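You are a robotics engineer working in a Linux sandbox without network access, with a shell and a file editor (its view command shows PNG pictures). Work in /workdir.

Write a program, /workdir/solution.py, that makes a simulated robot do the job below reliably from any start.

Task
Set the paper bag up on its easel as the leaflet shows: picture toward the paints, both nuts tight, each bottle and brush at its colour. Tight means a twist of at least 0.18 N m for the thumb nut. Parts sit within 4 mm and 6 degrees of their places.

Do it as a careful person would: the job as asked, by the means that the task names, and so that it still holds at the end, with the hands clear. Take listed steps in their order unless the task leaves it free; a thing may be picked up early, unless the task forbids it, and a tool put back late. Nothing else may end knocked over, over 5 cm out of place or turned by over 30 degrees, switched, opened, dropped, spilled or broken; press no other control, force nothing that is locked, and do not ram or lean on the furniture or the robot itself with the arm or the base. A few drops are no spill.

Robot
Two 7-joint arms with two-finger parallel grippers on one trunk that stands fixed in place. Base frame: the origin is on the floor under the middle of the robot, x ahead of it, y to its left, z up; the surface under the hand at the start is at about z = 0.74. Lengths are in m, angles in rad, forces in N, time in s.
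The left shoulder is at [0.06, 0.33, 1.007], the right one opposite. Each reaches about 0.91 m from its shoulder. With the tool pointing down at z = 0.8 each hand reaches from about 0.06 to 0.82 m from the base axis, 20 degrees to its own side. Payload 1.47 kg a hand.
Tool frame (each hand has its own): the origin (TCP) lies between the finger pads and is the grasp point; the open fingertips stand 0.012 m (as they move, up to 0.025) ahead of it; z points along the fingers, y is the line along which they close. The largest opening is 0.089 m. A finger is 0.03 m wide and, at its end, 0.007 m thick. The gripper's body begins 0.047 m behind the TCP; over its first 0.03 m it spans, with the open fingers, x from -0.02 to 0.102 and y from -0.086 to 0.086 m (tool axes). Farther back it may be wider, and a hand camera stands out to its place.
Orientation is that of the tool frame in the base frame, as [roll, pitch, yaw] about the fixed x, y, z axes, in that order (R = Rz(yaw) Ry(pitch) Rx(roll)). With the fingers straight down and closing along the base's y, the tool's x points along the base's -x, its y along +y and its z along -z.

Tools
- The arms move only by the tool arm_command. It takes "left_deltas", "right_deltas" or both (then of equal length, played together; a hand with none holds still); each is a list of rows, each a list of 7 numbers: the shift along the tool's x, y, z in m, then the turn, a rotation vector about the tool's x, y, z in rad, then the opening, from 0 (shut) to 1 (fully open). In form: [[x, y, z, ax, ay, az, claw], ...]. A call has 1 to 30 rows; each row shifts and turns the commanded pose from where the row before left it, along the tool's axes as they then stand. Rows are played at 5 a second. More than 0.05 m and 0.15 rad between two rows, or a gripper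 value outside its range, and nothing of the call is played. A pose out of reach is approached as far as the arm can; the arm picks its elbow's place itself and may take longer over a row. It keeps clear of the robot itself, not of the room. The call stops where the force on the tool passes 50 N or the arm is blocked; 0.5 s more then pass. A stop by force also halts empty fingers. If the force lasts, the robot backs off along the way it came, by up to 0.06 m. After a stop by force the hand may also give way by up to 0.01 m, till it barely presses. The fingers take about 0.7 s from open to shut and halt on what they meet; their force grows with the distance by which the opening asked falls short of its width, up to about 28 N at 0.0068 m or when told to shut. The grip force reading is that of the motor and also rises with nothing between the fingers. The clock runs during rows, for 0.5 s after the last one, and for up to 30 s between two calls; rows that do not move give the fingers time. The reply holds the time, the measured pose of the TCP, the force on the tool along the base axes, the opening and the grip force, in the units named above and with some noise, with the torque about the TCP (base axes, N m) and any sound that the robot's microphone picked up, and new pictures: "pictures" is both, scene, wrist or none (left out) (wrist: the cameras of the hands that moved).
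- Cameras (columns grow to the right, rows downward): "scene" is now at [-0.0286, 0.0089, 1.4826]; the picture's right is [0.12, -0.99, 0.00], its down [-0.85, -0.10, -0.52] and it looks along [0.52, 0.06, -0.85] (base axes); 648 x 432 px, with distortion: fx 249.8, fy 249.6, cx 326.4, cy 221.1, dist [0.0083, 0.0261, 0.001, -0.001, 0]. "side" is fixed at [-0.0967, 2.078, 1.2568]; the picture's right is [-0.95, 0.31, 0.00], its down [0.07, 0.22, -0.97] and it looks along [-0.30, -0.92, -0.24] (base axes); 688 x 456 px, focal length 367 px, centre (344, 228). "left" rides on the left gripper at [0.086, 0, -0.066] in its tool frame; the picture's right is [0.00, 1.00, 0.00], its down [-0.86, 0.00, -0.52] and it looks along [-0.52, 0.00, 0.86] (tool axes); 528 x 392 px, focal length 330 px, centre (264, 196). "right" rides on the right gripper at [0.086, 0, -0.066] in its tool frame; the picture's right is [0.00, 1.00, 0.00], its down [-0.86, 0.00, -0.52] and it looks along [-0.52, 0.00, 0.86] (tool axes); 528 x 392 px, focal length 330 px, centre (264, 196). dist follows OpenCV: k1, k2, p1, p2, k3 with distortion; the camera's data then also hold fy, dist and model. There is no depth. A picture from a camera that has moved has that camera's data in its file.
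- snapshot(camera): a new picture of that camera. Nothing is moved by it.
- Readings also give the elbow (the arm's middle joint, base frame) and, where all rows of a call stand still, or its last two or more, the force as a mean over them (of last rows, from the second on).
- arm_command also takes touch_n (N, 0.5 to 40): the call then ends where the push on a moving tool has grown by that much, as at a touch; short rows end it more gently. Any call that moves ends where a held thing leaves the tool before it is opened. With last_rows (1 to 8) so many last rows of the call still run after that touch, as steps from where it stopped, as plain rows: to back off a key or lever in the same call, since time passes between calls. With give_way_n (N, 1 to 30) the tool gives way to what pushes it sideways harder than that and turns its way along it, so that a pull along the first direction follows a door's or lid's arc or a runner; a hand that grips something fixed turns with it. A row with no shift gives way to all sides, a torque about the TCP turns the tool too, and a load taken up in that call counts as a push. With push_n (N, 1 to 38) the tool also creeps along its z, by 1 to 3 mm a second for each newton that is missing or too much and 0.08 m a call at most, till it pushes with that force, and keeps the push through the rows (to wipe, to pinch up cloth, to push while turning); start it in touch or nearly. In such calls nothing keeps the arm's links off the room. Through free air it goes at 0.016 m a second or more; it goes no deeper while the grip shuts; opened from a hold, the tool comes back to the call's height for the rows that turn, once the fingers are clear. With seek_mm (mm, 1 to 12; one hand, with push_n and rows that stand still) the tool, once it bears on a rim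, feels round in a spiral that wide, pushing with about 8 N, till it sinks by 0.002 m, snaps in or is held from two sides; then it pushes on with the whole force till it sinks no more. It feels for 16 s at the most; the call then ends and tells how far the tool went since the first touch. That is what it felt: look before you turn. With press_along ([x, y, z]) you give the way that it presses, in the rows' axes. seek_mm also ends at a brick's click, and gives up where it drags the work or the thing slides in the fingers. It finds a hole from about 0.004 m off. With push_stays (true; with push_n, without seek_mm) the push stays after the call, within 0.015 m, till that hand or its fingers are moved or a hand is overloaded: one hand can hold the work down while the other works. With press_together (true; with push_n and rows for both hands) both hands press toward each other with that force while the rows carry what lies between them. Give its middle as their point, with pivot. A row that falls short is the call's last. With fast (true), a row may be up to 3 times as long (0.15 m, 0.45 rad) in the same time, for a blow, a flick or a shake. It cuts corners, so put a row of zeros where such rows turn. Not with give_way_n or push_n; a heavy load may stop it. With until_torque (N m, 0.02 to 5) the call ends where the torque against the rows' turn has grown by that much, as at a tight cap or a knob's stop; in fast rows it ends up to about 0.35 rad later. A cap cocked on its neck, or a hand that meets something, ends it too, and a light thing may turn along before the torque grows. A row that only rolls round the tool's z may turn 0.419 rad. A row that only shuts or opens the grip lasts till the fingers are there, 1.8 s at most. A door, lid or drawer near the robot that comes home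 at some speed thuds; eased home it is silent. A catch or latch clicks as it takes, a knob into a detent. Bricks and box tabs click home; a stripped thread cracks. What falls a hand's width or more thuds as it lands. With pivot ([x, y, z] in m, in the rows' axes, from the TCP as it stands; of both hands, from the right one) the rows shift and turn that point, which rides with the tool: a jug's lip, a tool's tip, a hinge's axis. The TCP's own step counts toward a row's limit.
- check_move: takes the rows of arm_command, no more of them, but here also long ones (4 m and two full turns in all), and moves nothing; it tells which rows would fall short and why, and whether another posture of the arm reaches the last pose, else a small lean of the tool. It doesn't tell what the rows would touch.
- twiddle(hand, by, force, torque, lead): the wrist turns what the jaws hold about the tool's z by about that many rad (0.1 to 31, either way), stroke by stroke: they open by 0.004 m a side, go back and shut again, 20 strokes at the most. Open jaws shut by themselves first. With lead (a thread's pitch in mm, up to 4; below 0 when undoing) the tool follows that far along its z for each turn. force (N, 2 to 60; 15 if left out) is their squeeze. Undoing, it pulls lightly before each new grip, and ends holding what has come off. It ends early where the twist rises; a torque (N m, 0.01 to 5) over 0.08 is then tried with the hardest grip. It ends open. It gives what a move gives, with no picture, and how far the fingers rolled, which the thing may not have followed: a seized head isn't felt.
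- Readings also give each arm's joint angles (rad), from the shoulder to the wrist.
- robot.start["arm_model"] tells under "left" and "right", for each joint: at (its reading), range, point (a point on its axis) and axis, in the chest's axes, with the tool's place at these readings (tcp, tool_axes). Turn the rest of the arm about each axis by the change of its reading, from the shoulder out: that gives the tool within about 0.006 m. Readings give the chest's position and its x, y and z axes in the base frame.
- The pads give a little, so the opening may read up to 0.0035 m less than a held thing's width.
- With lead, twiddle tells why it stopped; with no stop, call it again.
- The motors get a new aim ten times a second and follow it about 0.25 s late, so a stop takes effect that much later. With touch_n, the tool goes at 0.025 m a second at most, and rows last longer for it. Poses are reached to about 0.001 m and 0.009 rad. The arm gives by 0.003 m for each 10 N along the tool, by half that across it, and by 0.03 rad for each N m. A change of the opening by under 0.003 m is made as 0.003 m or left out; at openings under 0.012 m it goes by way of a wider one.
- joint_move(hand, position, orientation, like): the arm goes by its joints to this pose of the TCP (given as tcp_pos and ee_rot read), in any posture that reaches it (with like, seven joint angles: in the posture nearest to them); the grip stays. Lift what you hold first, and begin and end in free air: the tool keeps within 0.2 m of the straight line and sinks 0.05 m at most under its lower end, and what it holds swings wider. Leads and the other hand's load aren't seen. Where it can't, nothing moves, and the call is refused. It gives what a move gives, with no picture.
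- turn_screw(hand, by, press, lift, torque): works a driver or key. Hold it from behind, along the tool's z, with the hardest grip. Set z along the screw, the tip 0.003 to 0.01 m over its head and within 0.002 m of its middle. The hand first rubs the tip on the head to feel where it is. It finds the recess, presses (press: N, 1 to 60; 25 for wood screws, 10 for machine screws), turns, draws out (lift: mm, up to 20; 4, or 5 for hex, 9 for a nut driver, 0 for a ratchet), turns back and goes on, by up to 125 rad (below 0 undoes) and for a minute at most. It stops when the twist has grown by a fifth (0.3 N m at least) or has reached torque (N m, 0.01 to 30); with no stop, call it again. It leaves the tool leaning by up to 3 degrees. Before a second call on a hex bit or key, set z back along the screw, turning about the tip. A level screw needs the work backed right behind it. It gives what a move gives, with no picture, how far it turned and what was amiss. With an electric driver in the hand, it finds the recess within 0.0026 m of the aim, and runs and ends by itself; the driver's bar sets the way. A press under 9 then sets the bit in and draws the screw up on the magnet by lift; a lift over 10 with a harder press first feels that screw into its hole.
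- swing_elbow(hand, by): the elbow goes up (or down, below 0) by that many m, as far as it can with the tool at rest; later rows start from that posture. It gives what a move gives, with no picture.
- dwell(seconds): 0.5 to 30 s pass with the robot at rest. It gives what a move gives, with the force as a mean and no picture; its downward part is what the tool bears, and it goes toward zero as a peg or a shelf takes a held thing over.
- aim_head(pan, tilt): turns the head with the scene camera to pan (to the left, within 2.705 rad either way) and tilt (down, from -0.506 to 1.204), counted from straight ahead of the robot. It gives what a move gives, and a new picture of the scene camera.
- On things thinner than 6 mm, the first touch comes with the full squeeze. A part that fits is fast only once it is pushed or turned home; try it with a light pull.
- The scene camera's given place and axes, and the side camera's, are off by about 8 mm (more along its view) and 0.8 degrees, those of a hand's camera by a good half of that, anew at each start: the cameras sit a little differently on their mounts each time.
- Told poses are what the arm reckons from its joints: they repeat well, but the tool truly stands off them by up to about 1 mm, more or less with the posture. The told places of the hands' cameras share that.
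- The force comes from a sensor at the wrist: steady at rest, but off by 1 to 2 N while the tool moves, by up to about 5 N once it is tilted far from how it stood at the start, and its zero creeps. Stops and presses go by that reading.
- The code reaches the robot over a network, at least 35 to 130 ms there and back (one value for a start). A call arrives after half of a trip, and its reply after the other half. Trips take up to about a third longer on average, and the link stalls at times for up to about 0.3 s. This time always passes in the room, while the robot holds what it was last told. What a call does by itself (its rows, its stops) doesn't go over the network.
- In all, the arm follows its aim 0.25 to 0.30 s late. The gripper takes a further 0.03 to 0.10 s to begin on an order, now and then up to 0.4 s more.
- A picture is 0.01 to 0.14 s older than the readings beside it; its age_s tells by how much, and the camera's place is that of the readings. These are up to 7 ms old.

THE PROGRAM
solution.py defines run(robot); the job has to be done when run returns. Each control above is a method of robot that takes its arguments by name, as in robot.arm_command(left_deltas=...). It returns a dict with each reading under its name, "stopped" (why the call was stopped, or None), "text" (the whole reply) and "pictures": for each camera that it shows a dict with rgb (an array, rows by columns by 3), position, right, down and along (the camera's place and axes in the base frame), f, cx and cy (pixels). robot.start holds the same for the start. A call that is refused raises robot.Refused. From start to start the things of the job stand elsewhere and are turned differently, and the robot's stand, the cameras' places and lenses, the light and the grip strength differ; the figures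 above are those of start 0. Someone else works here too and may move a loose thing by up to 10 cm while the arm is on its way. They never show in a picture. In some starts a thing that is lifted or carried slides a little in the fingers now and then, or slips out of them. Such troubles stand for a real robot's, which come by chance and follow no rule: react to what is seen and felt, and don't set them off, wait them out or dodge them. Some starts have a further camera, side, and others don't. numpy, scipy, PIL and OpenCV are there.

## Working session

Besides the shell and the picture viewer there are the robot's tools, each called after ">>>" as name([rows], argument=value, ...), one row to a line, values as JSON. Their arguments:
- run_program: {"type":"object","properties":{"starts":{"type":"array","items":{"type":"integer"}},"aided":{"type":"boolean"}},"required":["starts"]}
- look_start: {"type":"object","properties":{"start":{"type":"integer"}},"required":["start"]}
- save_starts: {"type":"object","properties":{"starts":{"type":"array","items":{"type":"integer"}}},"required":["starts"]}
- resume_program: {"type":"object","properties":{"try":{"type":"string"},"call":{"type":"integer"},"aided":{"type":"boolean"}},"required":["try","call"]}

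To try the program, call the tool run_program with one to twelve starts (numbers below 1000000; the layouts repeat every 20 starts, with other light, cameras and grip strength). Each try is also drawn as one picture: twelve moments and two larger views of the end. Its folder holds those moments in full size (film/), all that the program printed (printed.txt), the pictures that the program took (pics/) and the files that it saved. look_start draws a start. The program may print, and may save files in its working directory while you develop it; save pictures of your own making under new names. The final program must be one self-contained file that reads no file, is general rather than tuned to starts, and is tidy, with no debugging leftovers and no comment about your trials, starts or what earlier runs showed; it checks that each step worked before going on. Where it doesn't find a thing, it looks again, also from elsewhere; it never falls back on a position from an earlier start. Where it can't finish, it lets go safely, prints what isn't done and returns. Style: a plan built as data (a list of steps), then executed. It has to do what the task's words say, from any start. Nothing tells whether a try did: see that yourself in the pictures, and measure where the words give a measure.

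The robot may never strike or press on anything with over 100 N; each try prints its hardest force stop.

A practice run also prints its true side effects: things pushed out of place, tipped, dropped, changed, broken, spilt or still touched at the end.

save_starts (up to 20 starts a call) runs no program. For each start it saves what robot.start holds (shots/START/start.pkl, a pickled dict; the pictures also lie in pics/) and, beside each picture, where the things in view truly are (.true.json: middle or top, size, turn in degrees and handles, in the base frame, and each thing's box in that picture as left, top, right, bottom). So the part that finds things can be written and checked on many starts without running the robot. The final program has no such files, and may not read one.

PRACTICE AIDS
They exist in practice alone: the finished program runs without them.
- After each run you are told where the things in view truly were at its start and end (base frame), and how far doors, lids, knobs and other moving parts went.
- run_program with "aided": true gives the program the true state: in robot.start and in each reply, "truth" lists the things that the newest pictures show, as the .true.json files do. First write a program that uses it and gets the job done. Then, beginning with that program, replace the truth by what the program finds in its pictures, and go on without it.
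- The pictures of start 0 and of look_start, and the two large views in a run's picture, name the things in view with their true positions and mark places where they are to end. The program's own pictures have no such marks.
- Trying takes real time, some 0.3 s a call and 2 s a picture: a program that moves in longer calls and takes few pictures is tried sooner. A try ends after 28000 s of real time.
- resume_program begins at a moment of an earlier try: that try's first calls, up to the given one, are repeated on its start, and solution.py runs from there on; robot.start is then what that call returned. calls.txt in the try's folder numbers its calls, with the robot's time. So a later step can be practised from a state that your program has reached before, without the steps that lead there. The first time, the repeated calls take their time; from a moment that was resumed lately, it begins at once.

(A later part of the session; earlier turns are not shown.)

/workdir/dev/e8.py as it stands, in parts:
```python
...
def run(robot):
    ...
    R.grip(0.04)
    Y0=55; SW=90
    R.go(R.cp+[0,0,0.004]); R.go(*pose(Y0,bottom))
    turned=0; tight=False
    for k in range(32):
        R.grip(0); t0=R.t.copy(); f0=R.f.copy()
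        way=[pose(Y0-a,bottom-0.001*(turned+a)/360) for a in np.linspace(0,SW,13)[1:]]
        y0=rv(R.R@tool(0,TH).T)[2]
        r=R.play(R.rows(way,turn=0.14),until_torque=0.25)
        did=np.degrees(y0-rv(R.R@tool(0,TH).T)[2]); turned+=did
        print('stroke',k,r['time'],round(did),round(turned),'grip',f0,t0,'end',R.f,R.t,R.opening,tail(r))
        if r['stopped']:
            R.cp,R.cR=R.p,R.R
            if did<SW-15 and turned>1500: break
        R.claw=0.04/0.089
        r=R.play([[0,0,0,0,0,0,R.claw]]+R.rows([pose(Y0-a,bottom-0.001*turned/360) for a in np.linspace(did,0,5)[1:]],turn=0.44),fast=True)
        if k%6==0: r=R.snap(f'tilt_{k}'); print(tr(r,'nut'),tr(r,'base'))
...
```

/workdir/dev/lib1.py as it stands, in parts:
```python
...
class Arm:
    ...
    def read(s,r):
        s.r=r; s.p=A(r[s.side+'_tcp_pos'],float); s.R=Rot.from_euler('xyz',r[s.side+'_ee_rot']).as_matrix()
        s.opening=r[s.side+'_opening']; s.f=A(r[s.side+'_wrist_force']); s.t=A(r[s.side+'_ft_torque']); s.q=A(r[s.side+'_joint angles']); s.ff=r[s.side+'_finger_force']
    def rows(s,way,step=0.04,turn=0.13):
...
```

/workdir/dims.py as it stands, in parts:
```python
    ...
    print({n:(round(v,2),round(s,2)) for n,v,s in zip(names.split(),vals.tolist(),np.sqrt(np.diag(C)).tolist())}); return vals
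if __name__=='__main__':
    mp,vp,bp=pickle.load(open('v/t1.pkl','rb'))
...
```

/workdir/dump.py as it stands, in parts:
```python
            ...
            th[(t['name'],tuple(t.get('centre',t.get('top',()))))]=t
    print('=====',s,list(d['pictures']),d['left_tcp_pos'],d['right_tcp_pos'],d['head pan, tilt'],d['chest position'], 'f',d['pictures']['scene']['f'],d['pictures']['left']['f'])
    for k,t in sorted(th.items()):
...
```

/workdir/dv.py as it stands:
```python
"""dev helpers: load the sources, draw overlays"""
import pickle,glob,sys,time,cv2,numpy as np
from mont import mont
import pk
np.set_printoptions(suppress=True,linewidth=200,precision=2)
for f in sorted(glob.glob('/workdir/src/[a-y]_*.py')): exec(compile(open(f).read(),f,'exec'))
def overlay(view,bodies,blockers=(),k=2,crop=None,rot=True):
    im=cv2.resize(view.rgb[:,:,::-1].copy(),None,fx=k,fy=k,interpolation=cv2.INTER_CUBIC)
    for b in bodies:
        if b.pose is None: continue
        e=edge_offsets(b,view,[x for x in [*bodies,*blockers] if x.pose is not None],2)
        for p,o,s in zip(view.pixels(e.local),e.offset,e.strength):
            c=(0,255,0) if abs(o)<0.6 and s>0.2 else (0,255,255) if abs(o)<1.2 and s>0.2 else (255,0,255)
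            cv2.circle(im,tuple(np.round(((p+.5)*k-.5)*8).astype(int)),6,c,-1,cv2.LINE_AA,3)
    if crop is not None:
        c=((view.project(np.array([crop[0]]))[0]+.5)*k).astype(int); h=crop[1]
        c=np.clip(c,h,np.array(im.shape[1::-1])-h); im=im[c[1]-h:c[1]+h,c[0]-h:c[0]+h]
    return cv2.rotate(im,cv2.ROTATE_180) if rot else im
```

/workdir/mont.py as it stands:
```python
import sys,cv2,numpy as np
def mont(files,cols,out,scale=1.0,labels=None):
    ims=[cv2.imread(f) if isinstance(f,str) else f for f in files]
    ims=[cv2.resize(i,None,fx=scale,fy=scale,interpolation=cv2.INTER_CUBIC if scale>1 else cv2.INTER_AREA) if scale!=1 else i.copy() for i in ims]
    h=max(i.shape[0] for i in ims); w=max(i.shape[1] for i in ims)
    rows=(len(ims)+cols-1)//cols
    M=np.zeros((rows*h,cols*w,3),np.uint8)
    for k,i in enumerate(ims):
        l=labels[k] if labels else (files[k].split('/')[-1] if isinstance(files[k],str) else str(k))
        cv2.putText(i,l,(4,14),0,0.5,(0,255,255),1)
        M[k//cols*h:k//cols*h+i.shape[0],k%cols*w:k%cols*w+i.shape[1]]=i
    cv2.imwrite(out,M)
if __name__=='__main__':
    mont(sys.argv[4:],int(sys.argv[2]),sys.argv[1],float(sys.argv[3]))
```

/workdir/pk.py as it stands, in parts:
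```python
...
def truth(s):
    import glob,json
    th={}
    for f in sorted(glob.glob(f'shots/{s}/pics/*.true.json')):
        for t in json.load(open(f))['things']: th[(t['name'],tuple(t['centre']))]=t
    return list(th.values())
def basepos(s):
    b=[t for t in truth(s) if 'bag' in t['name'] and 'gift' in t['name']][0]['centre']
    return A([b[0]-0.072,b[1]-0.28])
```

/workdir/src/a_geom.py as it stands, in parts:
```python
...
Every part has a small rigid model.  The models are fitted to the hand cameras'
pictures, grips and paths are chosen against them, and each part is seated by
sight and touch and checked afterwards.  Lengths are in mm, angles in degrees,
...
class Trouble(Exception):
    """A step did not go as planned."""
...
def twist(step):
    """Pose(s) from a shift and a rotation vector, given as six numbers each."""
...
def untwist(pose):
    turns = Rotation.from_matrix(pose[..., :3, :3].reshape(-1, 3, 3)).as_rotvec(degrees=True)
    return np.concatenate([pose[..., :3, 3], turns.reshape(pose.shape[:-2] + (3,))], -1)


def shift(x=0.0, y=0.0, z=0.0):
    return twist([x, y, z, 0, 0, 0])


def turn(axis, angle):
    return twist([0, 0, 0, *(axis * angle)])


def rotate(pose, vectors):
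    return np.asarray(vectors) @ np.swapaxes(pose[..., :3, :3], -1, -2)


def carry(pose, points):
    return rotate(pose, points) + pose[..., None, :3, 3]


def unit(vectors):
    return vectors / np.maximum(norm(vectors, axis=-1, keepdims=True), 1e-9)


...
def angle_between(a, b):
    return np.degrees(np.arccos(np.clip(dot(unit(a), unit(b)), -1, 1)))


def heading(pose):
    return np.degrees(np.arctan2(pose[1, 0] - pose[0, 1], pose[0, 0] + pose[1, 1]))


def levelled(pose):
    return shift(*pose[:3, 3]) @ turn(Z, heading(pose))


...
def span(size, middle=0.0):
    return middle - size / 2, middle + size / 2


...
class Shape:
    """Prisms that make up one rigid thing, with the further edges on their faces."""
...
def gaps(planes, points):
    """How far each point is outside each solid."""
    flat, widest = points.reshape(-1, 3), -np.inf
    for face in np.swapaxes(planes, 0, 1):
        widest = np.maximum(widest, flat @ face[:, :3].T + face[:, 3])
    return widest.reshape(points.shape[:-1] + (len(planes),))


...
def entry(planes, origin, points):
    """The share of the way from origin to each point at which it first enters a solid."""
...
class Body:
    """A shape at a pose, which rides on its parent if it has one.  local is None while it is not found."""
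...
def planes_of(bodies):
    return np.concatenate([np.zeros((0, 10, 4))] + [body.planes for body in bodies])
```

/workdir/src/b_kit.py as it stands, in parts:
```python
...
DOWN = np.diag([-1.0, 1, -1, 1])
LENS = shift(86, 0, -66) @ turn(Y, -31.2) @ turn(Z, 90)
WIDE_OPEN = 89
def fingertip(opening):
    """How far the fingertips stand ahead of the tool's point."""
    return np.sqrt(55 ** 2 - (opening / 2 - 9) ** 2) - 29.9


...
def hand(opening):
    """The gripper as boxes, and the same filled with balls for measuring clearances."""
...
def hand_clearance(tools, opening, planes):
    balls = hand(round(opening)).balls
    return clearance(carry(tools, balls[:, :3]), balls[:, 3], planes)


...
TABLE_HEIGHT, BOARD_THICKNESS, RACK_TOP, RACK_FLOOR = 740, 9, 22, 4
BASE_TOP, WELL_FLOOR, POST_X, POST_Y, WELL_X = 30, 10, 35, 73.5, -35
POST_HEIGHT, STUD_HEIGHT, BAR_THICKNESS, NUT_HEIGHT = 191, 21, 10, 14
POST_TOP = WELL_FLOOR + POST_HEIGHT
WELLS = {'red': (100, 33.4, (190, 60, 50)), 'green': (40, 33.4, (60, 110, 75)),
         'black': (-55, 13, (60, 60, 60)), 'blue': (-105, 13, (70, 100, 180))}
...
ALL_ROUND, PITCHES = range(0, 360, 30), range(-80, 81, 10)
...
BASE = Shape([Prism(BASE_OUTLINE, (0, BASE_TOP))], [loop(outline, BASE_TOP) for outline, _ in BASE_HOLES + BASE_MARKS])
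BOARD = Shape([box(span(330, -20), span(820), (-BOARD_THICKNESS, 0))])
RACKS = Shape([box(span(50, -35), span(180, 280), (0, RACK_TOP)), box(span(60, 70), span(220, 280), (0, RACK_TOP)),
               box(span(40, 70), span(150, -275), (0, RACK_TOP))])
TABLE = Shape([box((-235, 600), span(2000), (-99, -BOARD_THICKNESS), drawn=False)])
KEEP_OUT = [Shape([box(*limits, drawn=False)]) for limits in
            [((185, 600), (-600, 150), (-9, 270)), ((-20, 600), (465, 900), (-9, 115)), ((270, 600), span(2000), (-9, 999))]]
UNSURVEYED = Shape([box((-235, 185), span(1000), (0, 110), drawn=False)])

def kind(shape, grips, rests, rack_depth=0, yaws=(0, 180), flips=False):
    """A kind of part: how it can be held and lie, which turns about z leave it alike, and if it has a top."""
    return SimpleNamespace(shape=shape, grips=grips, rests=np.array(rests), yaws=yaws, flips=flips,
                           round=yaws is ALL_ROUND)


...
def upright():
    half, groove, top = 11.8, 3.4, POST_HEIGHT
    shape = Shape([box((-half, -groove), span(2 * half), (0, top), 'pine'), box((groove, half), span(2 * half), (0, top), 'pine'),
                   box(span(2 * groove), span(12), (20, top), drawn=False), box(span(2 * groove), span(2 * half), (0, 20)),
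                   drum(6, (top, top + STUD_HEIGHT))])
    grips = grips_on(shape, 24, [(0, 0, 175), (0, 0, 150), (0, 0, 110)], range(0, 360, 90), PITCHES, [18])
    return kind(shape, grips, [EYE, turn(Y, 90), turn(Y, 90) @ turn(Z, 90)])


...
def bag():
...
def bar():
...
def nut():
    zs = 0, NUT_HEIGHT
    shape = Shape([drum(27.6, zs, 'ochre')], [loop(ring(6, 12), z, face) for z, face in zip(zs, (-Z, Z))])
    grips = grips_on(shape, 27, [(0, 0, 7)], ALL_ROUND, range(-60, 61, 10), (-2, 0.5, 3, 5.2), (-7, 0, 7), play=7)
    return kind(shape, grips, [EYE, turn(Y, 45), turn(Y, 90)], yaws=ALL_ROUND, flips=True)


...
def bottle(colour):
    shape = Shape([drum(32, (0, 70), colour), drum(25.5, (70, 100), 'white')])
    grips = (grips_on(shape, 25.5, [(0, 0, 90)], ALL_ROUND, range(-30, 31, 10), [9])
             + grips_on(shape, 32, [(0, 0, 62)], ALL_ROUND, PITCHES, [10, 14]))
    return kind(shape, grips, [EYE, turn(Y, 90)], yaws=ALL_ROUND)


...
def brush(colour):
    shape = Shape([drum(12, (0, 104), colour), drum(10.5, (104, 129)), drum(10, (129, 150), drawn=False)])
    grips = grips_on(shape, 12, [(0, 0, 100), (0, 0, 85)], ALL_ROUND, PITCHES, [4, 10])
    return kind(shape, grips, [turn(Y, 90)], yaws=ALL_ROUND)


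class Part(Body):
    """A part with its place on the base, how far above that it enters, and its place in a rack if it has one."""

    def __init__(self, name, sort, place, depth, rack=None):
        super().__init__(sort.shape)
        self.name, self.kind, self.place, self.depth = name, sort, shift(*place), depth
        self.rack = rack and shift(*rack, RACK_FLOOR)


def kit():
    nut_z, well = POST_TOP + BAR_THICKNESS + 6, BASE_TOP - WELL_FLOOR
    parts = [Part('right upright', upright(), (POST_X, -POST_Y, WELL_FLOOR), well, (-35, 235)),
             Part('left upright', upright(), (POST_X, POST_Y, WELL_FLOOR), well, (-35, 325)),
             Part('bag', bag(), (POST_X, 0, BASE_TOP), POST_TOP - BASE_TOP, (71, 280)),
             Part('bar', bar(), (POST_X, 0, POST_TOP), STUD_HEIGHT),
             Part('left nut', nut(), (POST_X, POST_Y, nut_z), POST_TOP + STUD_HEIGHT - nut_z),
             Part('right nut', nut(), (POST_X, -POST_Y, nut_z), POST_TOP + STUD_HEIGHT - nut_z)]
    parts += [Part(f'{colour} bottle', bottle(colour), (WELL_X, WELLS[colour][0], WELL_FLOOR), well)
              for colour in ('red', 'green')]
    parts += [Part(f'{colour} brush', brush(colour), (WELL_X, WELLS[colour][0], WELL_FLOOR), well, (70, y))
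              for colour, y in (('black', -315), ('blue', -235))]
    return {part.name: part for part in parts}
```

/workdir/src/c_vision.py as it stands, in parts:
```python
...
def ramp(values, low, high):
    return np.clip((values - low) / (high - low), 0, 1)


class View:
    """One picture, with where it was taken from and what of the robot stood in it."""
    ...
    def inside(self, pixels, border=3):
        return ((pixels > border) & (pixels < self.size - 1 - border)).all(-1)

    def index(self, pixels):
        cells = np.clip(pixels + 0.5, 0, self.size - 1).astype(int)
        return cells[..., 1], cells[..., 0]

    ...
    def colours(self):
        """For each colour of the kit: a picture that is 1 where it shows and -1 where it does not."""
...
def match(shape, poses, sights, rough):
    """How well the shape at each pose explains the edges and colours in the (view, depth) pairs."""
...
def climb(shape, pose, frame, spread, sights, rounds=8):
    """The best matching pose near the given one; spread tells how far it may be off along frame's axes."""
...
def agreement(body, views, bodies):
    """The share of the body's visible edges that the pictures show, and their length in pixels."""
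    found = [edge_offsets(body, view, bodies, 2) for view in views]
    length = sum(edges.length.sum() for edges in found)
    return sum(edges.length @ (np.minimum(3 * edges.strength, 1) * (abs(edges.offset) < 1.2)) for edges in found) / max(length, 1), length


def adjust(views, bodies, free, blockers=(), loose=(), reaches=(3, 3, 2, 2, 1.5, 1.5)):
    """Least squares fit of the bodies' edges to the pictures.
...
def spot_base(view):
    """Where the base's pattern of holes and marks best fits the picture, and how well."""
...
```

```bash
cd /workdir && cat > src/d_arm.py <<'EOF'
# ------------------------------------------------------------------ the arms

UPPER_ARM, FOREARM, WRIST_OFFSET, HAND_LENGTH = 297.7, 351.2, 76, 247


def between(start, goal, pace, sweep, laps=0):
    """Poses on the straight way to goal, at most pace mm and sweep degrees apart; laps adds whole rolls."""
    change = inv(start) @ goal
    swing = unit(np.cross(Z, change[:3, 2])) * angle_between(Z, change[:3, 2])
    roll = heading(twist([0, 0, 0, *-swing]) @ change) + 360 * laps
    count = int(max(norm(change[:3, 3]) / pace, np.hypot(norm(swing), roll) / sweep)) + 1
    shares = np.arange(1, count + 1)[:, None] / count
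    return start @ twist(shares * [*change[:3, 3], *swing]) @ twist(shares * [0, 0, 0, 0, 0, roll])


class Arm:
    """One arm: its readings, the pose it was last told, and a model of what it can reach."""

    def __init__(self, robot, side):
        self.robot, self.side, self.sign = robot, side, 1 if side == 'left' else -1
        start = robot.start
        shoulder = np.array(start['arm_model'][side]['point'][1]) @ start['chest axes']
        self.shoulder = 1000 * (shoulder + start['chest position'])
        self.mount, self.held, self.parked = Body(None, EYE), None, False
        self.read(start)
        self.aim, self.lag, self.jaws = self.pose, EYE, self.opening

    def read(self, reply):
        def value(name):
            return np.array(reply[f'{self.side}_{name}'], float)
        self.pose = twist([*1000 * value('tcp_pos'), *Rotation.from_euler('xyz', value('ee_rot')).as_rotvec(True)])
        self.opening, self.elbow = min(1000 * float(value('opening')), WIDE_OPEN), 1000 * value('elbow')
        self.force, self.roll = value('wrist_force'), np.degrees(value('joint angles')[6])

    def bodies(self):
        """The hand and the forearm as they stand."""
        reach = carry(self.pose, -HAND_LENGTH * Z)[0] - self.elbow
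        slant = unit(np.cross(Z, reach)) * angle_between(Z, reach)
        forearm = Shape([box(span(130), span(130), (-50, norm(reach)), drawn=False)])
        return [Body(hand(round(self.opening)).shape, self.pose), Body(forearm, twist([*self.elbow, *slant]))]

    def posture(self, tools):
        """With the elbow up: the reach left over, the last joint's angle, the wrist's bend, elbow and wrist."""
        along = tools[..., :3, 2]
        hub = tools[..., :3, 3] - HAND_LENGTH * along
        fore = unit(hub - self.shoulder) - 0.3 * Z
        for _ in range(3):
            out = unit(fore - along * dot(fore, along)[..., None])
            wrist = hub - WRIST_OFFSET * out
            line = unit(wrist - self.shoulder)
            length = np.clip(norm(wrist - self.shoulder, axis=-1, keepdims=True), 60, UPPER_ARM + FOREARM - 1)
            ahead = (UPPER_ARM ** 2 - FOREARM ** 2 + length ** 2) / (2 * length)
            up = unit(Z - line * line[..., 2:])
            elbow = self.shoulder + ahead * line + np.sqrt(np.maximum(UPPER_ARM ** 2 - ahead ** 2, 0)) * up
            inward = np.cross(np.cross(up, line), unit(wrist - elbow))
            fore = unit(unit(wrist - elbow) + 0.226 * inward)
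        roll = self.sign * np.degrees(np.arctan2(dot(out, tools[..., :3, 1]), dot(out, tools[..., :3, 0])))
        bend = angle_between(fore, along) * np.where(dot(out, inward) < 0.35, 1, -1)
        return SimpleNamespace(slack=UPPER_ARM + FOREARM - norm(wrist - self.shoulder, axis=-1), roll=roll, bend=bend,
                               elbow=elbow, wrist=wrist)

    def strain(self, tools):
        """A cost for how awkward each pose is; infinite where it is out of reach."""
        at = self.posture(tools)
        fit = (at.slack > 6) & (at.slack < 505) & (at.bend > 10) & (at.bend < 150) & (abs(at.roll) < 166)
        cost = (25 / np.maximum(at.slack, 1) + ramp(at.slack, 440, 505) + 2 * ramp(at.bend, 35, 10)
                + ramp(abs(at.roll), 135, 166) + (angle_between(tools[..., :3, 2], -Z) / 45) ** 2)
        return np.where(fit, cost, np.inf)

    def clearance(self, tools, planes):
        """How far hand, forearm and load keep from the solids."""
        at = self.posture(tools)
        forearm = at.wrist[:, None] + np.linspace(0, 1, 6)[:, None] * (at.elbow - at.wrist)[:, None]
        least = np.minimum(hand_clearance(tools, max(self.opening, self.jaws), planes),
                           clearance(forearm, np.full(6, 62), planes))
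        if self.held:
            rims = self.held.shape.rims[::2]
            least = np.minimum(least, clearance(carry(tools @ self.held.local, rims), np.zeros(len(rims)), planes))
        return least

    def rows(self, poses):
        steps = untwist(inv([self.aim, *poses[:-1]]) @ poses)
        return np.c_[steps[:, :3] / 1000, np.radians(steps[:, 3:]), np.full(len(steps), self.jaws / WIDE_OPEN)].tolist()

    def can_follow(self, poses):
        some = np.array(poses)[::-1][::len(poses) // 28 + 1][::-1]
        return 'fall short' not in self.robot.check_move(**{f'{self.side}_deltas': self.rows(some)})['text']

    def play(self, poses, **until):
        """Moves through the poses, one row each.  Returns whether the touch or torque asked for ended it."""
        self.parked = False
        for first in range(0, len(poses), 30):
            some = np.array(poses[first:first + 30])
            way = [self.aim, *some]
            reply = self.robot.arm_command(**{f'{self.side}_deltas': self.rows(some)}, **until)
            self.read(reply)
            self.aim, why = some[-1], reply['stopped'] or ''
            if 'now the measured' in reply['text'] or 'out of reach' in reply['text']:
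                self.aim = self.pose
            elif why:
                passed = np.concatenate([between(a, b, 0.2, 1) for a, b in zip(way, way[1:])])
                self.aim = passed[norm(untwist(inv(self.pose @ self.lag) @ passed), axis=1).argmin()]
            if self.held and self.jaws == 0 and ('left the tool' in why or self.opening < 1):
                part, self.held = self.held, None
                part.put(None)
                raise Trouble(f'the {part.name} slipped out of the fingers')
            if why:
                if until and ('changed by as much' in why or 'torque grew' in why):
                    return True
                raise Trouble(why)
            off = untwist(inv(self.pose) @ self.aim)
            if norm(off[:3]) > 6 or norm(off[3:]) > 2.5 or 'out of reach' in reply['text']:
                self.aim = self.pose
                raise Trouble(f'the {self.side} hand fell short of its aim')
        self.lag = inv(self.pose) @ self.aim
        return False

    def glide(self, goal, pace=20, **until):
        """Goes straight to goal, allowing for how far the tool last stood off its aim."""
        return self.play(between(self.aim, goal @ self.lag, pace, min(pace, 7)), **until)

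    def grip(self, opening):
        self.jaws, lag = min(opening, WIDE_OPEN), self.lag
        self.play([self.aim])
        self.lag = lag

    def routes(self, start, goal, roll, planes, tries=60):
        """Yields clear ways from start to goal, the plainest first, as lists of (from, to, laps)."""
        top = max(start[2, 3], goal[2, 3])
        detours = [[]]
        for pull, rise in sorted(product((0, 70, 150), (0, 25, 60, 110, 170, 240)), key=sum):
            detours += [[shift(-pull, 0, top + rise - end[2, 3]) @ end for end in (start, goal)]]
        for _ in range(tries):
            detours += [[shift(*RANDOM.normal((-60, 0, 60), 70)) @ end for end in (start, goal)]]
        at_ends = self.clearance(np.array([start, goal]), planes)
        for detour, laps in product(detours, (0, 1, -1)):
            corners = [start, *detour, goal]
            legs = [(a, b, laps * (k == len(detour) // 2)) for k, (a, b) in enumerate(zip(corners, corners[1:]))]
            poses = np.concatenate([start[None]] + [between(a, b, 12, 4, extra) for a, b, extra in legs])
            at = self.posture(poses)
            rolls = np.unwrap(at.roll, period=360)
            rolls += 360 * np.round((roll - rolls[0]) / 360)
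            if (abs(rolls).max() > max(167, abs(rolls[0]) + 2) or abs(rolls[-1]) > 180
                    or at.slack.min() < min(4, at.slack[0] - 1) or at.slack.max() > max(515, at.slack[0] + 1)
                    or at.bend.min() < min(5, at.bend[0] - 1)):
                continue
            gone = np.r_[0, np.cumsum(norm(np.diff(poses[:, :3, 3], axis=0), axis=1))]
            needed = np.minimum(at_ends[0] + 0.2 * gone, at_ends[1] + 0.2 * (gone[-1] - gone)).clip(None, 20) - 1.5
            if all((self.clearance(poses[k::3], planes) >= needed[k::3]).all() for k in range(min(3, len(poses)))):
                yield legs

    def travel(self, goal, planes):
        """Goes to goal on a way that keeps clear of the solids."""
        pace = 30 if self.held else 45
        for raised in (False, True):
            for legs, _ in zip(self.routes(self.aim, goal, self.roll, planes), range(3)):
                poses = [pose for a, b, laps in legs for pose in [*between(a, b, pace, 8, laps), b]]
                if self.can_follow(poses):
                    self.play(poses)
                    self.aim = self.pose @ twist(0.75 * untwist(self.lag))
                    self.lag = inv(self.pose) @ self.aim
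                    return
            if not raised:
                self.read(self.robot.swing_elbow(hand=self.side, by=0.3))
                self.aim, self.lag = self.pose, EYE
        raise Trouble(f'the {self.side} hand has no clear way')


EOF
cat > src/e_see.py <<'EOF'
# ------------------------------------------------------ finding the things

VIEW_PLAY = (0.7, 0.7, 0.7, 0.07, 0.07, 0.07)
MOUNT_PLAY = (4, 4, 5, 0.5, 0.5, 0.5)
LOOKS = np.array([turn(Z, way) @ turn(Y, -tilt) @ DOWN @ turn(Z, roll)
                  for tilt in (0, 18, 36, 54, 72) for way in ALL_ROUND[:12 if tilt else 1] for roll in ALL_ROUND])


class Scene:
    """What is known of the table, and the means to find out more."""

    def __init__(self, robot):
        self.robot = robot
        self.left, self.right = self.arms = Arm(robot, 'left'), Arm(robot, 'right')
        self.head_mount = Body(None, EYE)
        self.parts = kit()
        self.base, self.board = Body(BASE), Body(BOARD)
        self.racks, self.table = Body(RACKS, EYE, self.board), Body(TABLE, EYE, self.board)
        self.keep_out = [Body(shape, EYE, self.board) for shape in [UNSURVEYED, *KEEP_OUT]]
        self.views = {}

    def other(self, arm):
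        return self.left if arm is self.right else self.right

    def things(self, but=None):
        """All bodies that are known and can be seen."""
        found = [part for part in self.parts.values() if part.local is not None and part is not but]
        return [self.base, self.racks, self.board, *found]

    def obstacles(self, arm, but=None):
        if self.board.local is None:
            return planes_of([Body(Shape([box(span(3000, 1700), span(3000), (0, 990))]), EYE), *self.other(arm).bodies()])
        return planes_of([*self.things(but or arm.held), self.table, *self.keep_out, *self.other(arm).bodies()])

    def photo(self, arm=None):
        """A new picture from an arm's camera, or from the head."""
        camera = arm.side if arm else 'scene'
        picture = self.robot.snapshot(camera=camera)['pictures'][camera]
        blinds = [body for each in self.arms for body in each.bodies()[:1 if each is arm else 2]]
        return View(picture, arm.mount if arm else self.head_mount, blinds)

    def park(self, arm):
        """Takes the arm out of the way, to its own side."""
        if not arm.parked:
            poses = np.array([shift(x, arm.sign * y, 1120) @ turn(Z, yaw) @ DOWN
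                              for x, y in ((330, 470), (300, 540)) for yaw in ALL_ROUND])
            self.go_to_best(arm, poses, abs(arm.posture(poses).roll - arm.roll) / 60)
            arm.parked = True

    def go_to_best(self, arm, poses, costs, planes=None, accept=lambda pose: True):
        """Goes to the cheapest of the poses that is clear and can be reached."""
        planes = self.obstacles(arm) if planes is None else planes
        costs = costs + arm.strain(poses)
        order = np.argsort(costs)[:min(400, np.isfinite(costs).sum())]
        for pose, _ in zip((pose for pose in poses[order] if accept(pose) and arm.clearance(pose[None], planes)[0] > 22), range(5)):
            try:
                return arm.travel(pose, planes)
            except Trouble as trouble:
                if 'no clear way' not in str(trouble):
                    raise
        raise Trouble(f'the {arm.side} hand finds no place to go to')

    def look(self, arm, target, distance, along, yaw=None, planes=None):
        """A picture of target, from about that distance and looking about along that direction."""
        aims = np.array([shift(*-reach * unit(np.array([aside, 0, 1]))) for reach in (distance, 1.25 * distance)
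                         for aside in (0, 0.3, -0.3)])
        cameras = (shift(*target) @ LOOKS @ LENS @ shift(*-inv(LENS)[:3, :3] @ LENS[:3, 3]))[:, None] @ aims
        off_middle = np.tile([0, 0.5, 0.5, 0.7, 1.2, 1.2], len(LOOKS))
        cameras = cameras.reshape(-1, 4, 4)
        tools = cameras @ inv(LENS)
        costs = (off_middle + (angle_between(target - cameras[:, :3, 3], along) / 18) ** 2
                 + norm(tools[:, :3, 3] - arm.pose[:3, 3], axis=1) / 400)
        if yaw is None:
            costs += abs(arm.posture(tools).roll - arm.roll) / 120
        else:
            costs += (angle_between(tools[:, :3, 1], rotate(turn(Z, yaw), Y)) / 30) ** 2
        blinds = planes_of(self.other(arm).bodies())
        self.go_to_best(arm, tools, costs, planes,
                        lambda tool: entry(blinds - [0, 0, 0, 12], (tool @ LENS)[:3, 3], target[None])[0] > 1)
        return self.photo(arm)

    def look_over(self, arm, spot, distance, yaw, slant):
        """A picture of a spot on the board with the hand turned by yaw and the sight slanting from the upright."""
        yaw = arm.sign * yaw + heading(self.board.pose)
        along = rotate(turn(Z, yaw) @ turn(Y, -slant), -Z)
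        return self.look(arm, carry(self.board.pose, (*spot, BASE_TOP))[0], distance, along, yaw)

    def find_easel(self):
        """Finds the base roughly from the head, or else from the hands."""
        def glances():
            yield self.photo()
            for arm in self.arms:
                self.park(arm)
            for pan, tilt in ((0, 0.95), (0.3, 0.8), (-0.3, 0.8)):
                self.robot.aim_head(pan=pan, tilt=tilt)
                yield self.photo()
            for arm in self.arms:
                yield self.look(arm, np.array([560, arm.sign * 80, TABLE_HEIGHT]), 450, X - 2 * Z)
                self.park(arm)
        for view in glances():
            fit, pose = spot_base(view)
            if fit > 0.7:
                self.base.put(pose)
                self.board.put(pose)
                return
        raise Trouble('the base is nowhere to be seen')

    def survey(self, side):
        """Learns from several views of the base how this hand's camera sits, then looks over its half of the board."""
        arm = getattr(self, side)
        self.park(self.other(arm))
        first, views = not self.views, []
        for yaw, slant in ((0, 38), (90, 12), (180, 0), (270, 32)):
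            view = self.look_over(arm, (0, 0), 270, yaw, slant)
            if first and not views:
                fit, pose = spot_base(view)
                if fit < 0.6:
                    raise Trouble('the base is not where the head saw it')
                self.base.put(pose)
                self.board.put(pose)
            seen, _ = climb(BASE, self.base.pose, self.base.pose, (6, 6, 5, 0.5, 0.5, 0.8), [(view, view.depth([]))], 12)
            view.local = inv(view.camera) @ self.base.pose @ inv(seen) @ view.camera
            views.append(view)
        spread = (10, 10, 5, 0.05, 0.05, 2) if first else (0.5, 0.5, 0.5, 0.02, 0.02, 0.1)
        adjust(views, [self.base], {self.base: (self.base.pose, spread)},
               loose={arm.mount: MOUNT_PLAY, **dict.fromkeys(views, VIEW_PLAY)})
        if agreement(self.base, views, [self.base])[0] < 0.5:
            raise Trouble(f'the {side} camera does not make out the base')
        self.base.put(levelled(self.base.pose))
        if first:
            self.board.put(self.base.pose)
        views += [self.look_over(arm, (-60, arm.sign * 290), 340, yaw, slant) for yaw, slant in ((270, 5), (90, 25), (20, 38))]
        self.views[side] = views

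    def take_stock(self):
        """Finds the board and every part in the survey's pictures."""
        views = [view for side in self.views.values() for view in side]
        sights = [(view, view.depth([self.base])) for view in views]
        for spread in (3, 40):
            pose, _ = climb(RACKS, self.board.pose, self.board.pose, (spread, spread, 0, 0, 0, spread / 6), sights)
            self.board.put(pose)
            adjust(views, [self.board, self.racks], {self.board: (pose, (2, 2, 0.01, 0.01, 0.01, 0.3))}, [self.base])
            if agreement(self.racks, views, self.things())[0] > 0.35:
                break
        for part in sorted(self.parts.values(), key=lambda part: part.rack is None):
            if not self.search(part, views):
                self.find(part)
        self.keep_out = [body for body in self.keep_out if body.shape is not UNSURVEYED]

    def resting(self, shape, poses):
        """The poses, raised or lowered until the shape rests on what is under it."""
        points = carry(poses, shape.rims[::len(shape.rims) // 60 + 1])
        sky = self.board.pose[:3, 3] + 1e7 * Z
        share = entry(planes_of([self.table, self.board, self.racks, self.base]), sky, points.reshape(-1, 3))
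        room = ((np.minimum(share, 1.0001) - 1) * 1e7).reshape(points.shape[:2]).min(1)
        return twist(room[:, None] * [0, 0, -1, 0, 0, 0]) @ poses

    def likely_spots(self, part, sights):
        """The places on the table at which the pictures agree best on the part's colour."""
        colour = part.shape.skins[0][0] if part.shape.skins else 'blue'
        grid = np.mgrid[-230:260:6, -560:560:6, 4:70:14].reshape(3, -1).T
        points, votes = carry(self.board.pose, grid), np.zeros(len(grid))
        for view, depth in sights:
            local = carry(inv(view.camera), points)
            pixels = view.pixels(local)
            cells = view.index(pixels)
            shown = cv2.blur(view.colours[colour].astype(np.float32), (5, 5))
            votes += shown[cells] * (view.inside(pixels) & (local[:, 2] < depth[cells]) & (local[:, 2] > 30))
        for twin in self.things(part):
            if twin.shape is part.shape:
                votes[gaps(twin.planes, points).min(-1) < 8] = 0
        for _ in range(4):
            spot = points[votes.argmax()]
            if votes.max() > 0.3:
                yield spot
            votes[norm((points - spot)[:, :2], axis=1) < 30] = 0

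    def search(self, part, views):
        """Looks for the part in these pictures: in its rack first, then anywhere and lying anyhow."""
        sights = [(view, view.depth(self.things(part))) for view in views]

        def nearest(point):
            def size(sight):
                local = carry(inv(sight[0].camera), point)
                pixel = sight[0].pixels(local)
                shown = sight[0].inside(pixel, 15)[0] and 30 < local[0, 2] < sight[1][sight[0].index(pixel)][0] + 10
                return shown * sight[0].focal / norm(local)
            return sorted(filter(size, sights), key=size)[-4:]

        def settle_on(pose, frame, spread, some):
            part.put(pose)
            adjust([view for view, _ in some], [part], {part: (frame, spread)}, self.things())
            share, length = agreement(part, [view for view, _ in some], self.things())
            if share < 0.5 or length < 80:
                part.put(None)
            return part.local is not None

        if part.rack is not None:
            rack = self.board.pose @ part.rack
            some, spread = nearest(carry(rack, part.shape.middle)[0]), (1, 1, 0.3, 1, 1, 1.5)
            if some and settle_on(climb(part.shape, rack, rack, spread, some)[0], rack, spread, some):
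                return True
        found = []
        for spot in self.likely_spots(part, sights):
            some, count = nearest(spot), 500
            turns = twist(RANDOM.uniform(0, 360, (count, 1)) * [0, 0, 0, 0, 0, 1]) @ RANDOM.choice(part.kind.rests, count)
            inner = RANDOM.choice(part.shape.rims, (count, 2)).mean(1)
            turns[:, :3, 3] = spot - np.einsum('nij,nj->ni', turns[:, :3, :3], inner)
            seeds = self.resting(part.shape, turns)
            for seed in seeds[np.argsort(-match(part.shape, seeds, some, rough=True))[:3 * bool(some)]]:
                frame = shift(*carry(seed, part.shape.middle)[0])
                tip = 700 / np.ptp(part.shape.corners, axis=0).max()
                found.append((*climb(part.shape, seed, frame, (7, 7, 3, tip, tip, tip), some, 10), some))
        if not found:
            return False
        pose, score, some = max(found, key=lambda each: each[1])
        if score < 10 or not settle_on(pose, shift(*carry(pose, part.shape.middle)[0]), (3, 3, 3, 6, 6, 6), some):
            return False
        self.square_up(part)
        if part.kind.round:
            axis = part.pose[:3, 2]
            slant = turn(Z, np.degrees(np.arctan2(axis[1], axis[0]))) @ turn(Y, angle_between(axis, Z))
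            part.put(shift(*part.pose[:3, 3]) @ slant)
        return True

    def square_up(self, part):
        """Takes a part that stands all but level as level, and one that has no top as right side up."""
        middle = part.shape.middle
        if part.kind.flips and part.pose[2, 2] < 0:
            part.put(part.pose @ shift(*middle) @ turn(Y, 180) @ shift(*-middle))
        level = levelled(part.pose @ shift(*middle)) @ shift(*-middle)
        if norm(carry(level, part.shape.corners) - carry(part.pose, part.shape.corners), axis=1).max() < 1.8:
            part.put(level, part.parent)

    def find(self, part, near=None):
        """Looks about for a part until it is found: around near, if given, and then all over the table."""
        spots = [(x, y) for y in (0, -300, 300) for x in (-90, 110)]
        if near is not None:
            here = carry(inv(self.board.pose), near)[0, :2]
            spots = [here] + sorted(spots, key=lambda spot: norm(spot - here))
        for spot in spots:
            point = carry(self.board.pose, (*spot, 20))[0]
            arm = min(self.arms, key=lambda arm: norm(arm.shoulder - point) + 1000 * bool(arm.held))
            self.park(self.other(arm))
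            views = []
            for along in ((0.5, -0.3, -1), (0.1, 0.45, -1)):
                try:
                    views.append(self.look(arm, point, 330, np.array(along)))
                except Trouble as trouble:
                    print(f'Looking for the {part.name}: {trouble}')
            if views and self.search(part, views):
                return
        raise Trouble(f'the {part.name} is nowhere to be seen')

    def resight(self, part, view):
        """Whether the part still shows where it was known to be; if so, its pose is refined."""
        before, frame, spread = part.pose, shift(*part.middle), (1.5, 1.5, 0.5, 0.6, 0.6, 1.5)
        pose, _ = climb(part.shape, before, frame, spread, [(view, view.depth(self.things(part)))])
        part.put(pose, part.parent)
        adjust([view], [part], {part: (frame, spread)}, self.things())
        share, length = agreement(part, [view], self.things())
        if share > 0.5 and length > 40:
            self.square_up(part)
            return True
        part.put(before, part.parent)
        return False

    def gauge(self, part, views, frame, spread):
        """Fits the part and the easel together, so that the cameras' errors drop out.

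        Returns the part's covariance in frame, and whether it shows as fitted.
        """
        riders = [each for each in self.parts.values() if each.parent is self.base and each is not part]
        frames = [each for each in riders if each.kind in (upright(), bar())]
        loose = dict.fromkeys(views, VIEW_PLAY)

        def fit(reaches):
            free = {self.base: (self.base.pose, (0.7, 0.7, 0.1, 0.01, 0.01, 0.2)), part: (frame, spread),
                    **{each: (each.pose, (0.25, 0.25, 0.1, 0.2, 0.2, 0.3)) for each in frames}}
            return adjust(views, [self.base, part, *frames], free, self.things(), loose, reaches)[part]

        def sights(but):
            return [(view, view.depth([thing for thing in self.things() if thing is not but])) for view in views]

        share, length = agreement(self.base, views, self.things())
        if share < 0.5 and length > 200:
            self.base.put(climb(BASE, self.base.pose, self.base.pose, (5, 5, 0, 0, 0, 1), sights(self.base), 10)[0])
        around = sights(part)
        part.put(climb(part.shape, part.pose, frame, np.multiply(spread, 0.6), around, 6)[0], part.parent)
        covariance = fit((3, 3, 2, 2, 1.5, 1.5))
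        wide = np.where(np.greater(spread, 1), 4, 1) * spread
        pose, score = climb(part.shape, part.pose, frame, wide, around, 12)
        if score > 1.15 * max(match(part.shape, part.pose[None], around, rough=False)[0], 0) + 10:
            part.put(pose, part.parent)
            covariance = fit((3, 2, 2, 1.5, 1.5))
        share, length = agreement(part, views, self.things())
        return covariance, share > 0.45 and length > 40


EOF
cat > src/f_job.py <<'EOF'
# ------------------------------------------------------------ doing the job

NUT_PITCH, NUT_TORQUE = 1.0, 0.28
FEEL = sorted(((i + j % 2 / 2, j * 0.87) for i in range(-3, 4) for j in range(-3, 4)), key=lambda spot: norm(spot))[:25]


def raised(pose, height):
    return shift(z=height) @ pose


class Job(Scene):
    """The steps that the plan is made of."""

    def posts(self, part):
        """The uprights that guide this part to its place."""
        if part.kind not in (bag(), bar(), nut()):
            return []
        return [self.parts[f'{side} upright'] for side, sign in (('left', 1), ('right', -1)) if sign * part.place[1, 3] >= 0]

    def seat(self, part):
        """Where the part belongs on the easel as that now stands."""
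        pose = self.base.pose @ part.place
        tops = np.array([carry(post.pose, (0, 0, POST_HEIGHT + 10))[0] for post in self.posts(part)])
        if len(tops):
            across = tops[0] - tops[-1] if len(tops) == 2 else pose[:3, 1]
            pose = shift(*tops.mean(0)[:2], pose[2, 3]) @ turn(Z, np.degrees(np.arctan2(-across[0], across[1])))
        return pose

    def seats(self, part):
        return [SimpleNamespace(pose=lambda yaw=yaw: self.seat(part) @ turn(Z, yaw), depth=part.depth, clear=part.clear,
                                final=True) for yaw in part.kind.yaws]

    def spare_places(self, part):
        """Where the part can be put down to be taken anew."""
        if part.rack is not None and part.kind is not upright():
            poses, depth = [self.board.pose @ part.rack @ turn(Z, yaw) for yaw in part.kind.yaws], RACK_TOP - RACK_FLOOR
        else:
            spots = [self.board.pose @ shift(x, y) for x in (-130, -100) for y in (0, -70, 70, -140, 140, -210, 210)]
            others = planes_of([thing for thing in self.things(part) if thing is not self.board])
            room = clearance(carry(np.array(spots), part.shape.rims), np.zeros(len(part.shape.rims)), others)
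            poses = [spots[k] @ turn(Z, yaw) for k in np.argsort(-room.clip(0, 35), kind='stable')[:2] if room[k] > 8
                     for yaw in part.kind.yaws]
            depth = 0
        return [SimpleNamespace(pose=lambda pose=pose: pose, depth=depth, clear=depth + 15, final=False) for pose in poses]

    def lift_for(self, part):
        """How far the part has to go straight up to be free."""
        if norm(part.pose[:2, 3] - (self.base.pose @ part.place)[:2, 3]) < 8:
            return max(part.clear + (self.base.pose @ part.place)[2, 3] - part.pose[2, 3], 15)
        return 35

    @staticmethod
    def standoff(part, hold):
        """How far behind its grip the hand has to be for the fingers to be off the part."""
        return float(np.clip(38 - carry(hold, part.shape.corners)[:, 2].min(), 55, 85))

    def room_cost(self, part, tools, openings):
        """A cost for how close the hand comes to other things; infinite where it would touch them."""
        floor = planes_of([self.table, self.board])
        others = planes_of([thing for thing in [*self.things(part), *self.keep_out] if thing is not self.board])
        least = np.min([hand_clearance(tools, opening, others) for opening in openings], 0)
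        low = np.min([hand_clearance(tools, opening, floor) for opening in openings], 0)
        return np.where((least > 1.5) & (low > 1.2), 6 / np.maximum(least, 1), np.inf)

    def placing_strain(self, arm, part, holds, place):
        """The cost of bringing the part to a place with each of these holds (its poses in the tool's frame)."""
        tools = place.pose() @ inv(holds)
        cost = np.maximum(arm.strain(tools), arm.strain(raised(tools, place.clear + 5)))
        foot = carry(inv(LENS) @ holds, (0, 0, 0))[:, 0]
        sidelong = angle_between(foot, rotate(inv(LENS) @ holds, -Z))
        return cost + 1.5 * ((abs(foot[:, 1]) > 0.53 * foot[:, 2]) | (sidelong < 9))

    def placing_room(self, part, hold, width, place):
        tool = place.pose() @ inv(hold)
        way = [raised(tool, height) for height in np.linspace(0, place.clear, 4)]
        away = min((self.room_cost(part, between(tool, back, 20, 9), [width + 7]).max()
                    for back in self.retreats(part, tool, hold)))
        return max(self.room_cost(part, np.array(way), [width]).max(), self.room_cost(part, tool[None], [width + 7])[0], away)

    def retreats(self, part, tool, hold):
        back = self.standoff(part, hold)
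        return [tool @ shift(z=-back), raised(tool, back)]

    def choose_grip(self, part, places):
        """The arm and grip that best serve both to take the part and to bring it to one of the places."""
        grips = part.kind.grips
        holds = inv([grip.tool for grip in grips])
        starts = [part.pose]
        if part.kind.flips and part.pose[2, 2] < 0.4:
            starts.append(part.pose @ shift(*part.shape.middle) @ turn(Y, 180) @ shift(*-part.shape.middle))
        backs = twist(np.array([self.standoff(part, hold) for hold in holds])[:, None] * [0, 0, -1, 0, 0, 0])
        options = []
        for start, arm in product(starts, self.arms):
            tools = start @ inv(holds)
            taking = np.max([arm.strain(poses) for poses in (tools, tools @ backs, raised(tools, self.lift_for(part)))], 0)
            taking += [grip.cost for grip in grips] + abs(arm.posture(tools).roll - arm.roll) / 400 + 0.5 * arm.parked
            for place in places:
                costs = taking + self.placing_strain(arm, part, holds, place)
                costs += abs(arm.posture(tools).roll - arm.posture(place.pose() @ inv(holds)).roll) / 400
                options += [(costs[k], k, start, arm, place, tools[k]) for k in np.flatnonzero(costs < 25)]
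        taking_room, feasible = {}, []
        for cost, k, start, arm, place, tool in sorted(options, key=lambda option: option[0]):
            if feasible and cost > min(feasible)[0] or len(feasible) > 60:
                break
            grip = grips[k]
            if (k, id(start)) not in taking_room:
                room = self.room_cost(part, tool[None], [grip.width + 2 * grip.play, grip.width])[0]
                if room < np.inf:
                    room = max(room, self.room_cost(part, between(tool, tool @ backs[k], 20, 9), [grip.width + 2 * grip.play]).max())
                taking_room[k, id(start)] = room
            cost += taking_room[k, id(start)]
            if cost < np.inf:
                cost += self.placing_room(part, holds[k], grip.width, place)
            if cost < np.inf:
                feasible.append((cost, len(feasible), start, arm, grip))
        if not feasible:
            return None
        _, _, start, arm, grip = min(feasible)
        part.put(start)
        return arm, grip

    def choose_place(self, arm, part, places):
        """The best of the places for the part as it is held now."""
        costs = [self.placing_strain(arm, part, part.local[None], place)[0]
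                 + abs(arm.posture(place.pose() @ inv(part.local)).roll - arm.roll) / 400 for place in places]
        costs = [cost if cost == np.inf else cost + self.placing_room(part, part.local, arm.opening + 1, place)
                 for cost, place in zip(costs, places)]
        return places[np.argmin(costs)] if min(costs, default=np.inf) < np.inf else None

    def pick(self, arm, part, grip):
        """Takes the part, after a last look at it."""
        self.park(self.other(arm))
        arm.jaws = grip.width + 2 * grip.play
        back = shift(z=-self.standoff(part, inv(grip.tool)))
        arm.travel(part.pose @ grip.tool @ back, self.obstacles(arm))
        view, planned = self.photo(arm), part.pose @ grip.tool
        if not self.resight(part, view):
            near = part.middle
            part.put(None)
            self.find(part, near)
            raise Trouble(f'the {part.name} had moved')
        tool = part.pose @ grip.tool
        if norm(untwist(inv(planned) @ tool)) > 6:
            raise Trouble(f'the {part.name} had shifted')
        lift = self.lift_for(part)
        arm.play(between(arm.aim, tool @ back @ arm.lag, 5, 3))
        if arm.glide(tool @ shift(z=-6), 5, touch_n=5) or arm.glide(tool, 1.5, touch_n=3):
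            short = norm(arm.pose[:3, 3] - tool[:3, 3])
            arm.glide(arm.pose @ (shift(z=-2) if short < 3 else back), 10)
            if short >= 3:
                raise Trouble(f'the fingers met something on the way to the {part.name}')
        seen = untwist(inv(arm.pose) @ part.pose @ grip.tool)
        arm.grip(0)
        if not -4 < arm.opening - grip.width < 2.5:
            arm.grip(grip.width + 2 * grip.play)
            arm.glide(arm.pose @ back)
            raise Trouble(f'the fingers missed the {part.name}')
        arm.held, part.parent, part.local = part, arm, twist(seen * [1, 0, 1, 0, 1, 0]) @ inv(grip.tool)
        arm.play(between(arm.aim, raised(arm.aim, lift), 8, 3))

    def steer(self, arm, pose, pace, **until):
        """Moves the held part straight to this pose."""
        return arm.glide(pose @ inv(arm.held.local), pace, **until)

    def watch(self, arm, place):
        """Brings the other hand to where it sees the held part's lower end from the side."""
        part, helper = arm.held, self.other(arm)
        target = raised(place.pose(), place.depth + 10)[:3, 3]
        side = unit(arm.pose[:3, 1] * [1, 1, 0])
        side *= np.sign(side @ (target - helper.shoulder) + 300 * side[0])
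        seated = Body(hand(round(arm.opening) + 7).shape, place.pose() @ inv(part.local))
        try:
            self.look(helper, target, 210, side - 0.7 * Z, planes=np.concatenate([self.obstacles(helper), seated.planes]))
        except Trouble as trouble:
            print(f'No second view of the {part.name}: {trouble}')

    def measure_held(self, arm, place, spread):
        """Measures how the part sits in the fingers and to the easel.  Returns how unsure its lower end is."""
        part, frame = arm.held, arm.pose @ shift(z=10)
        views = [self.photo(each) for each in self.arms if not each.parked]
        covariance, shown = self.gauge(part, views, frame, spread)
        lever = np.cross(np.eye(3), carry(inv(frame), part.pose[:3, 3])[0]).T
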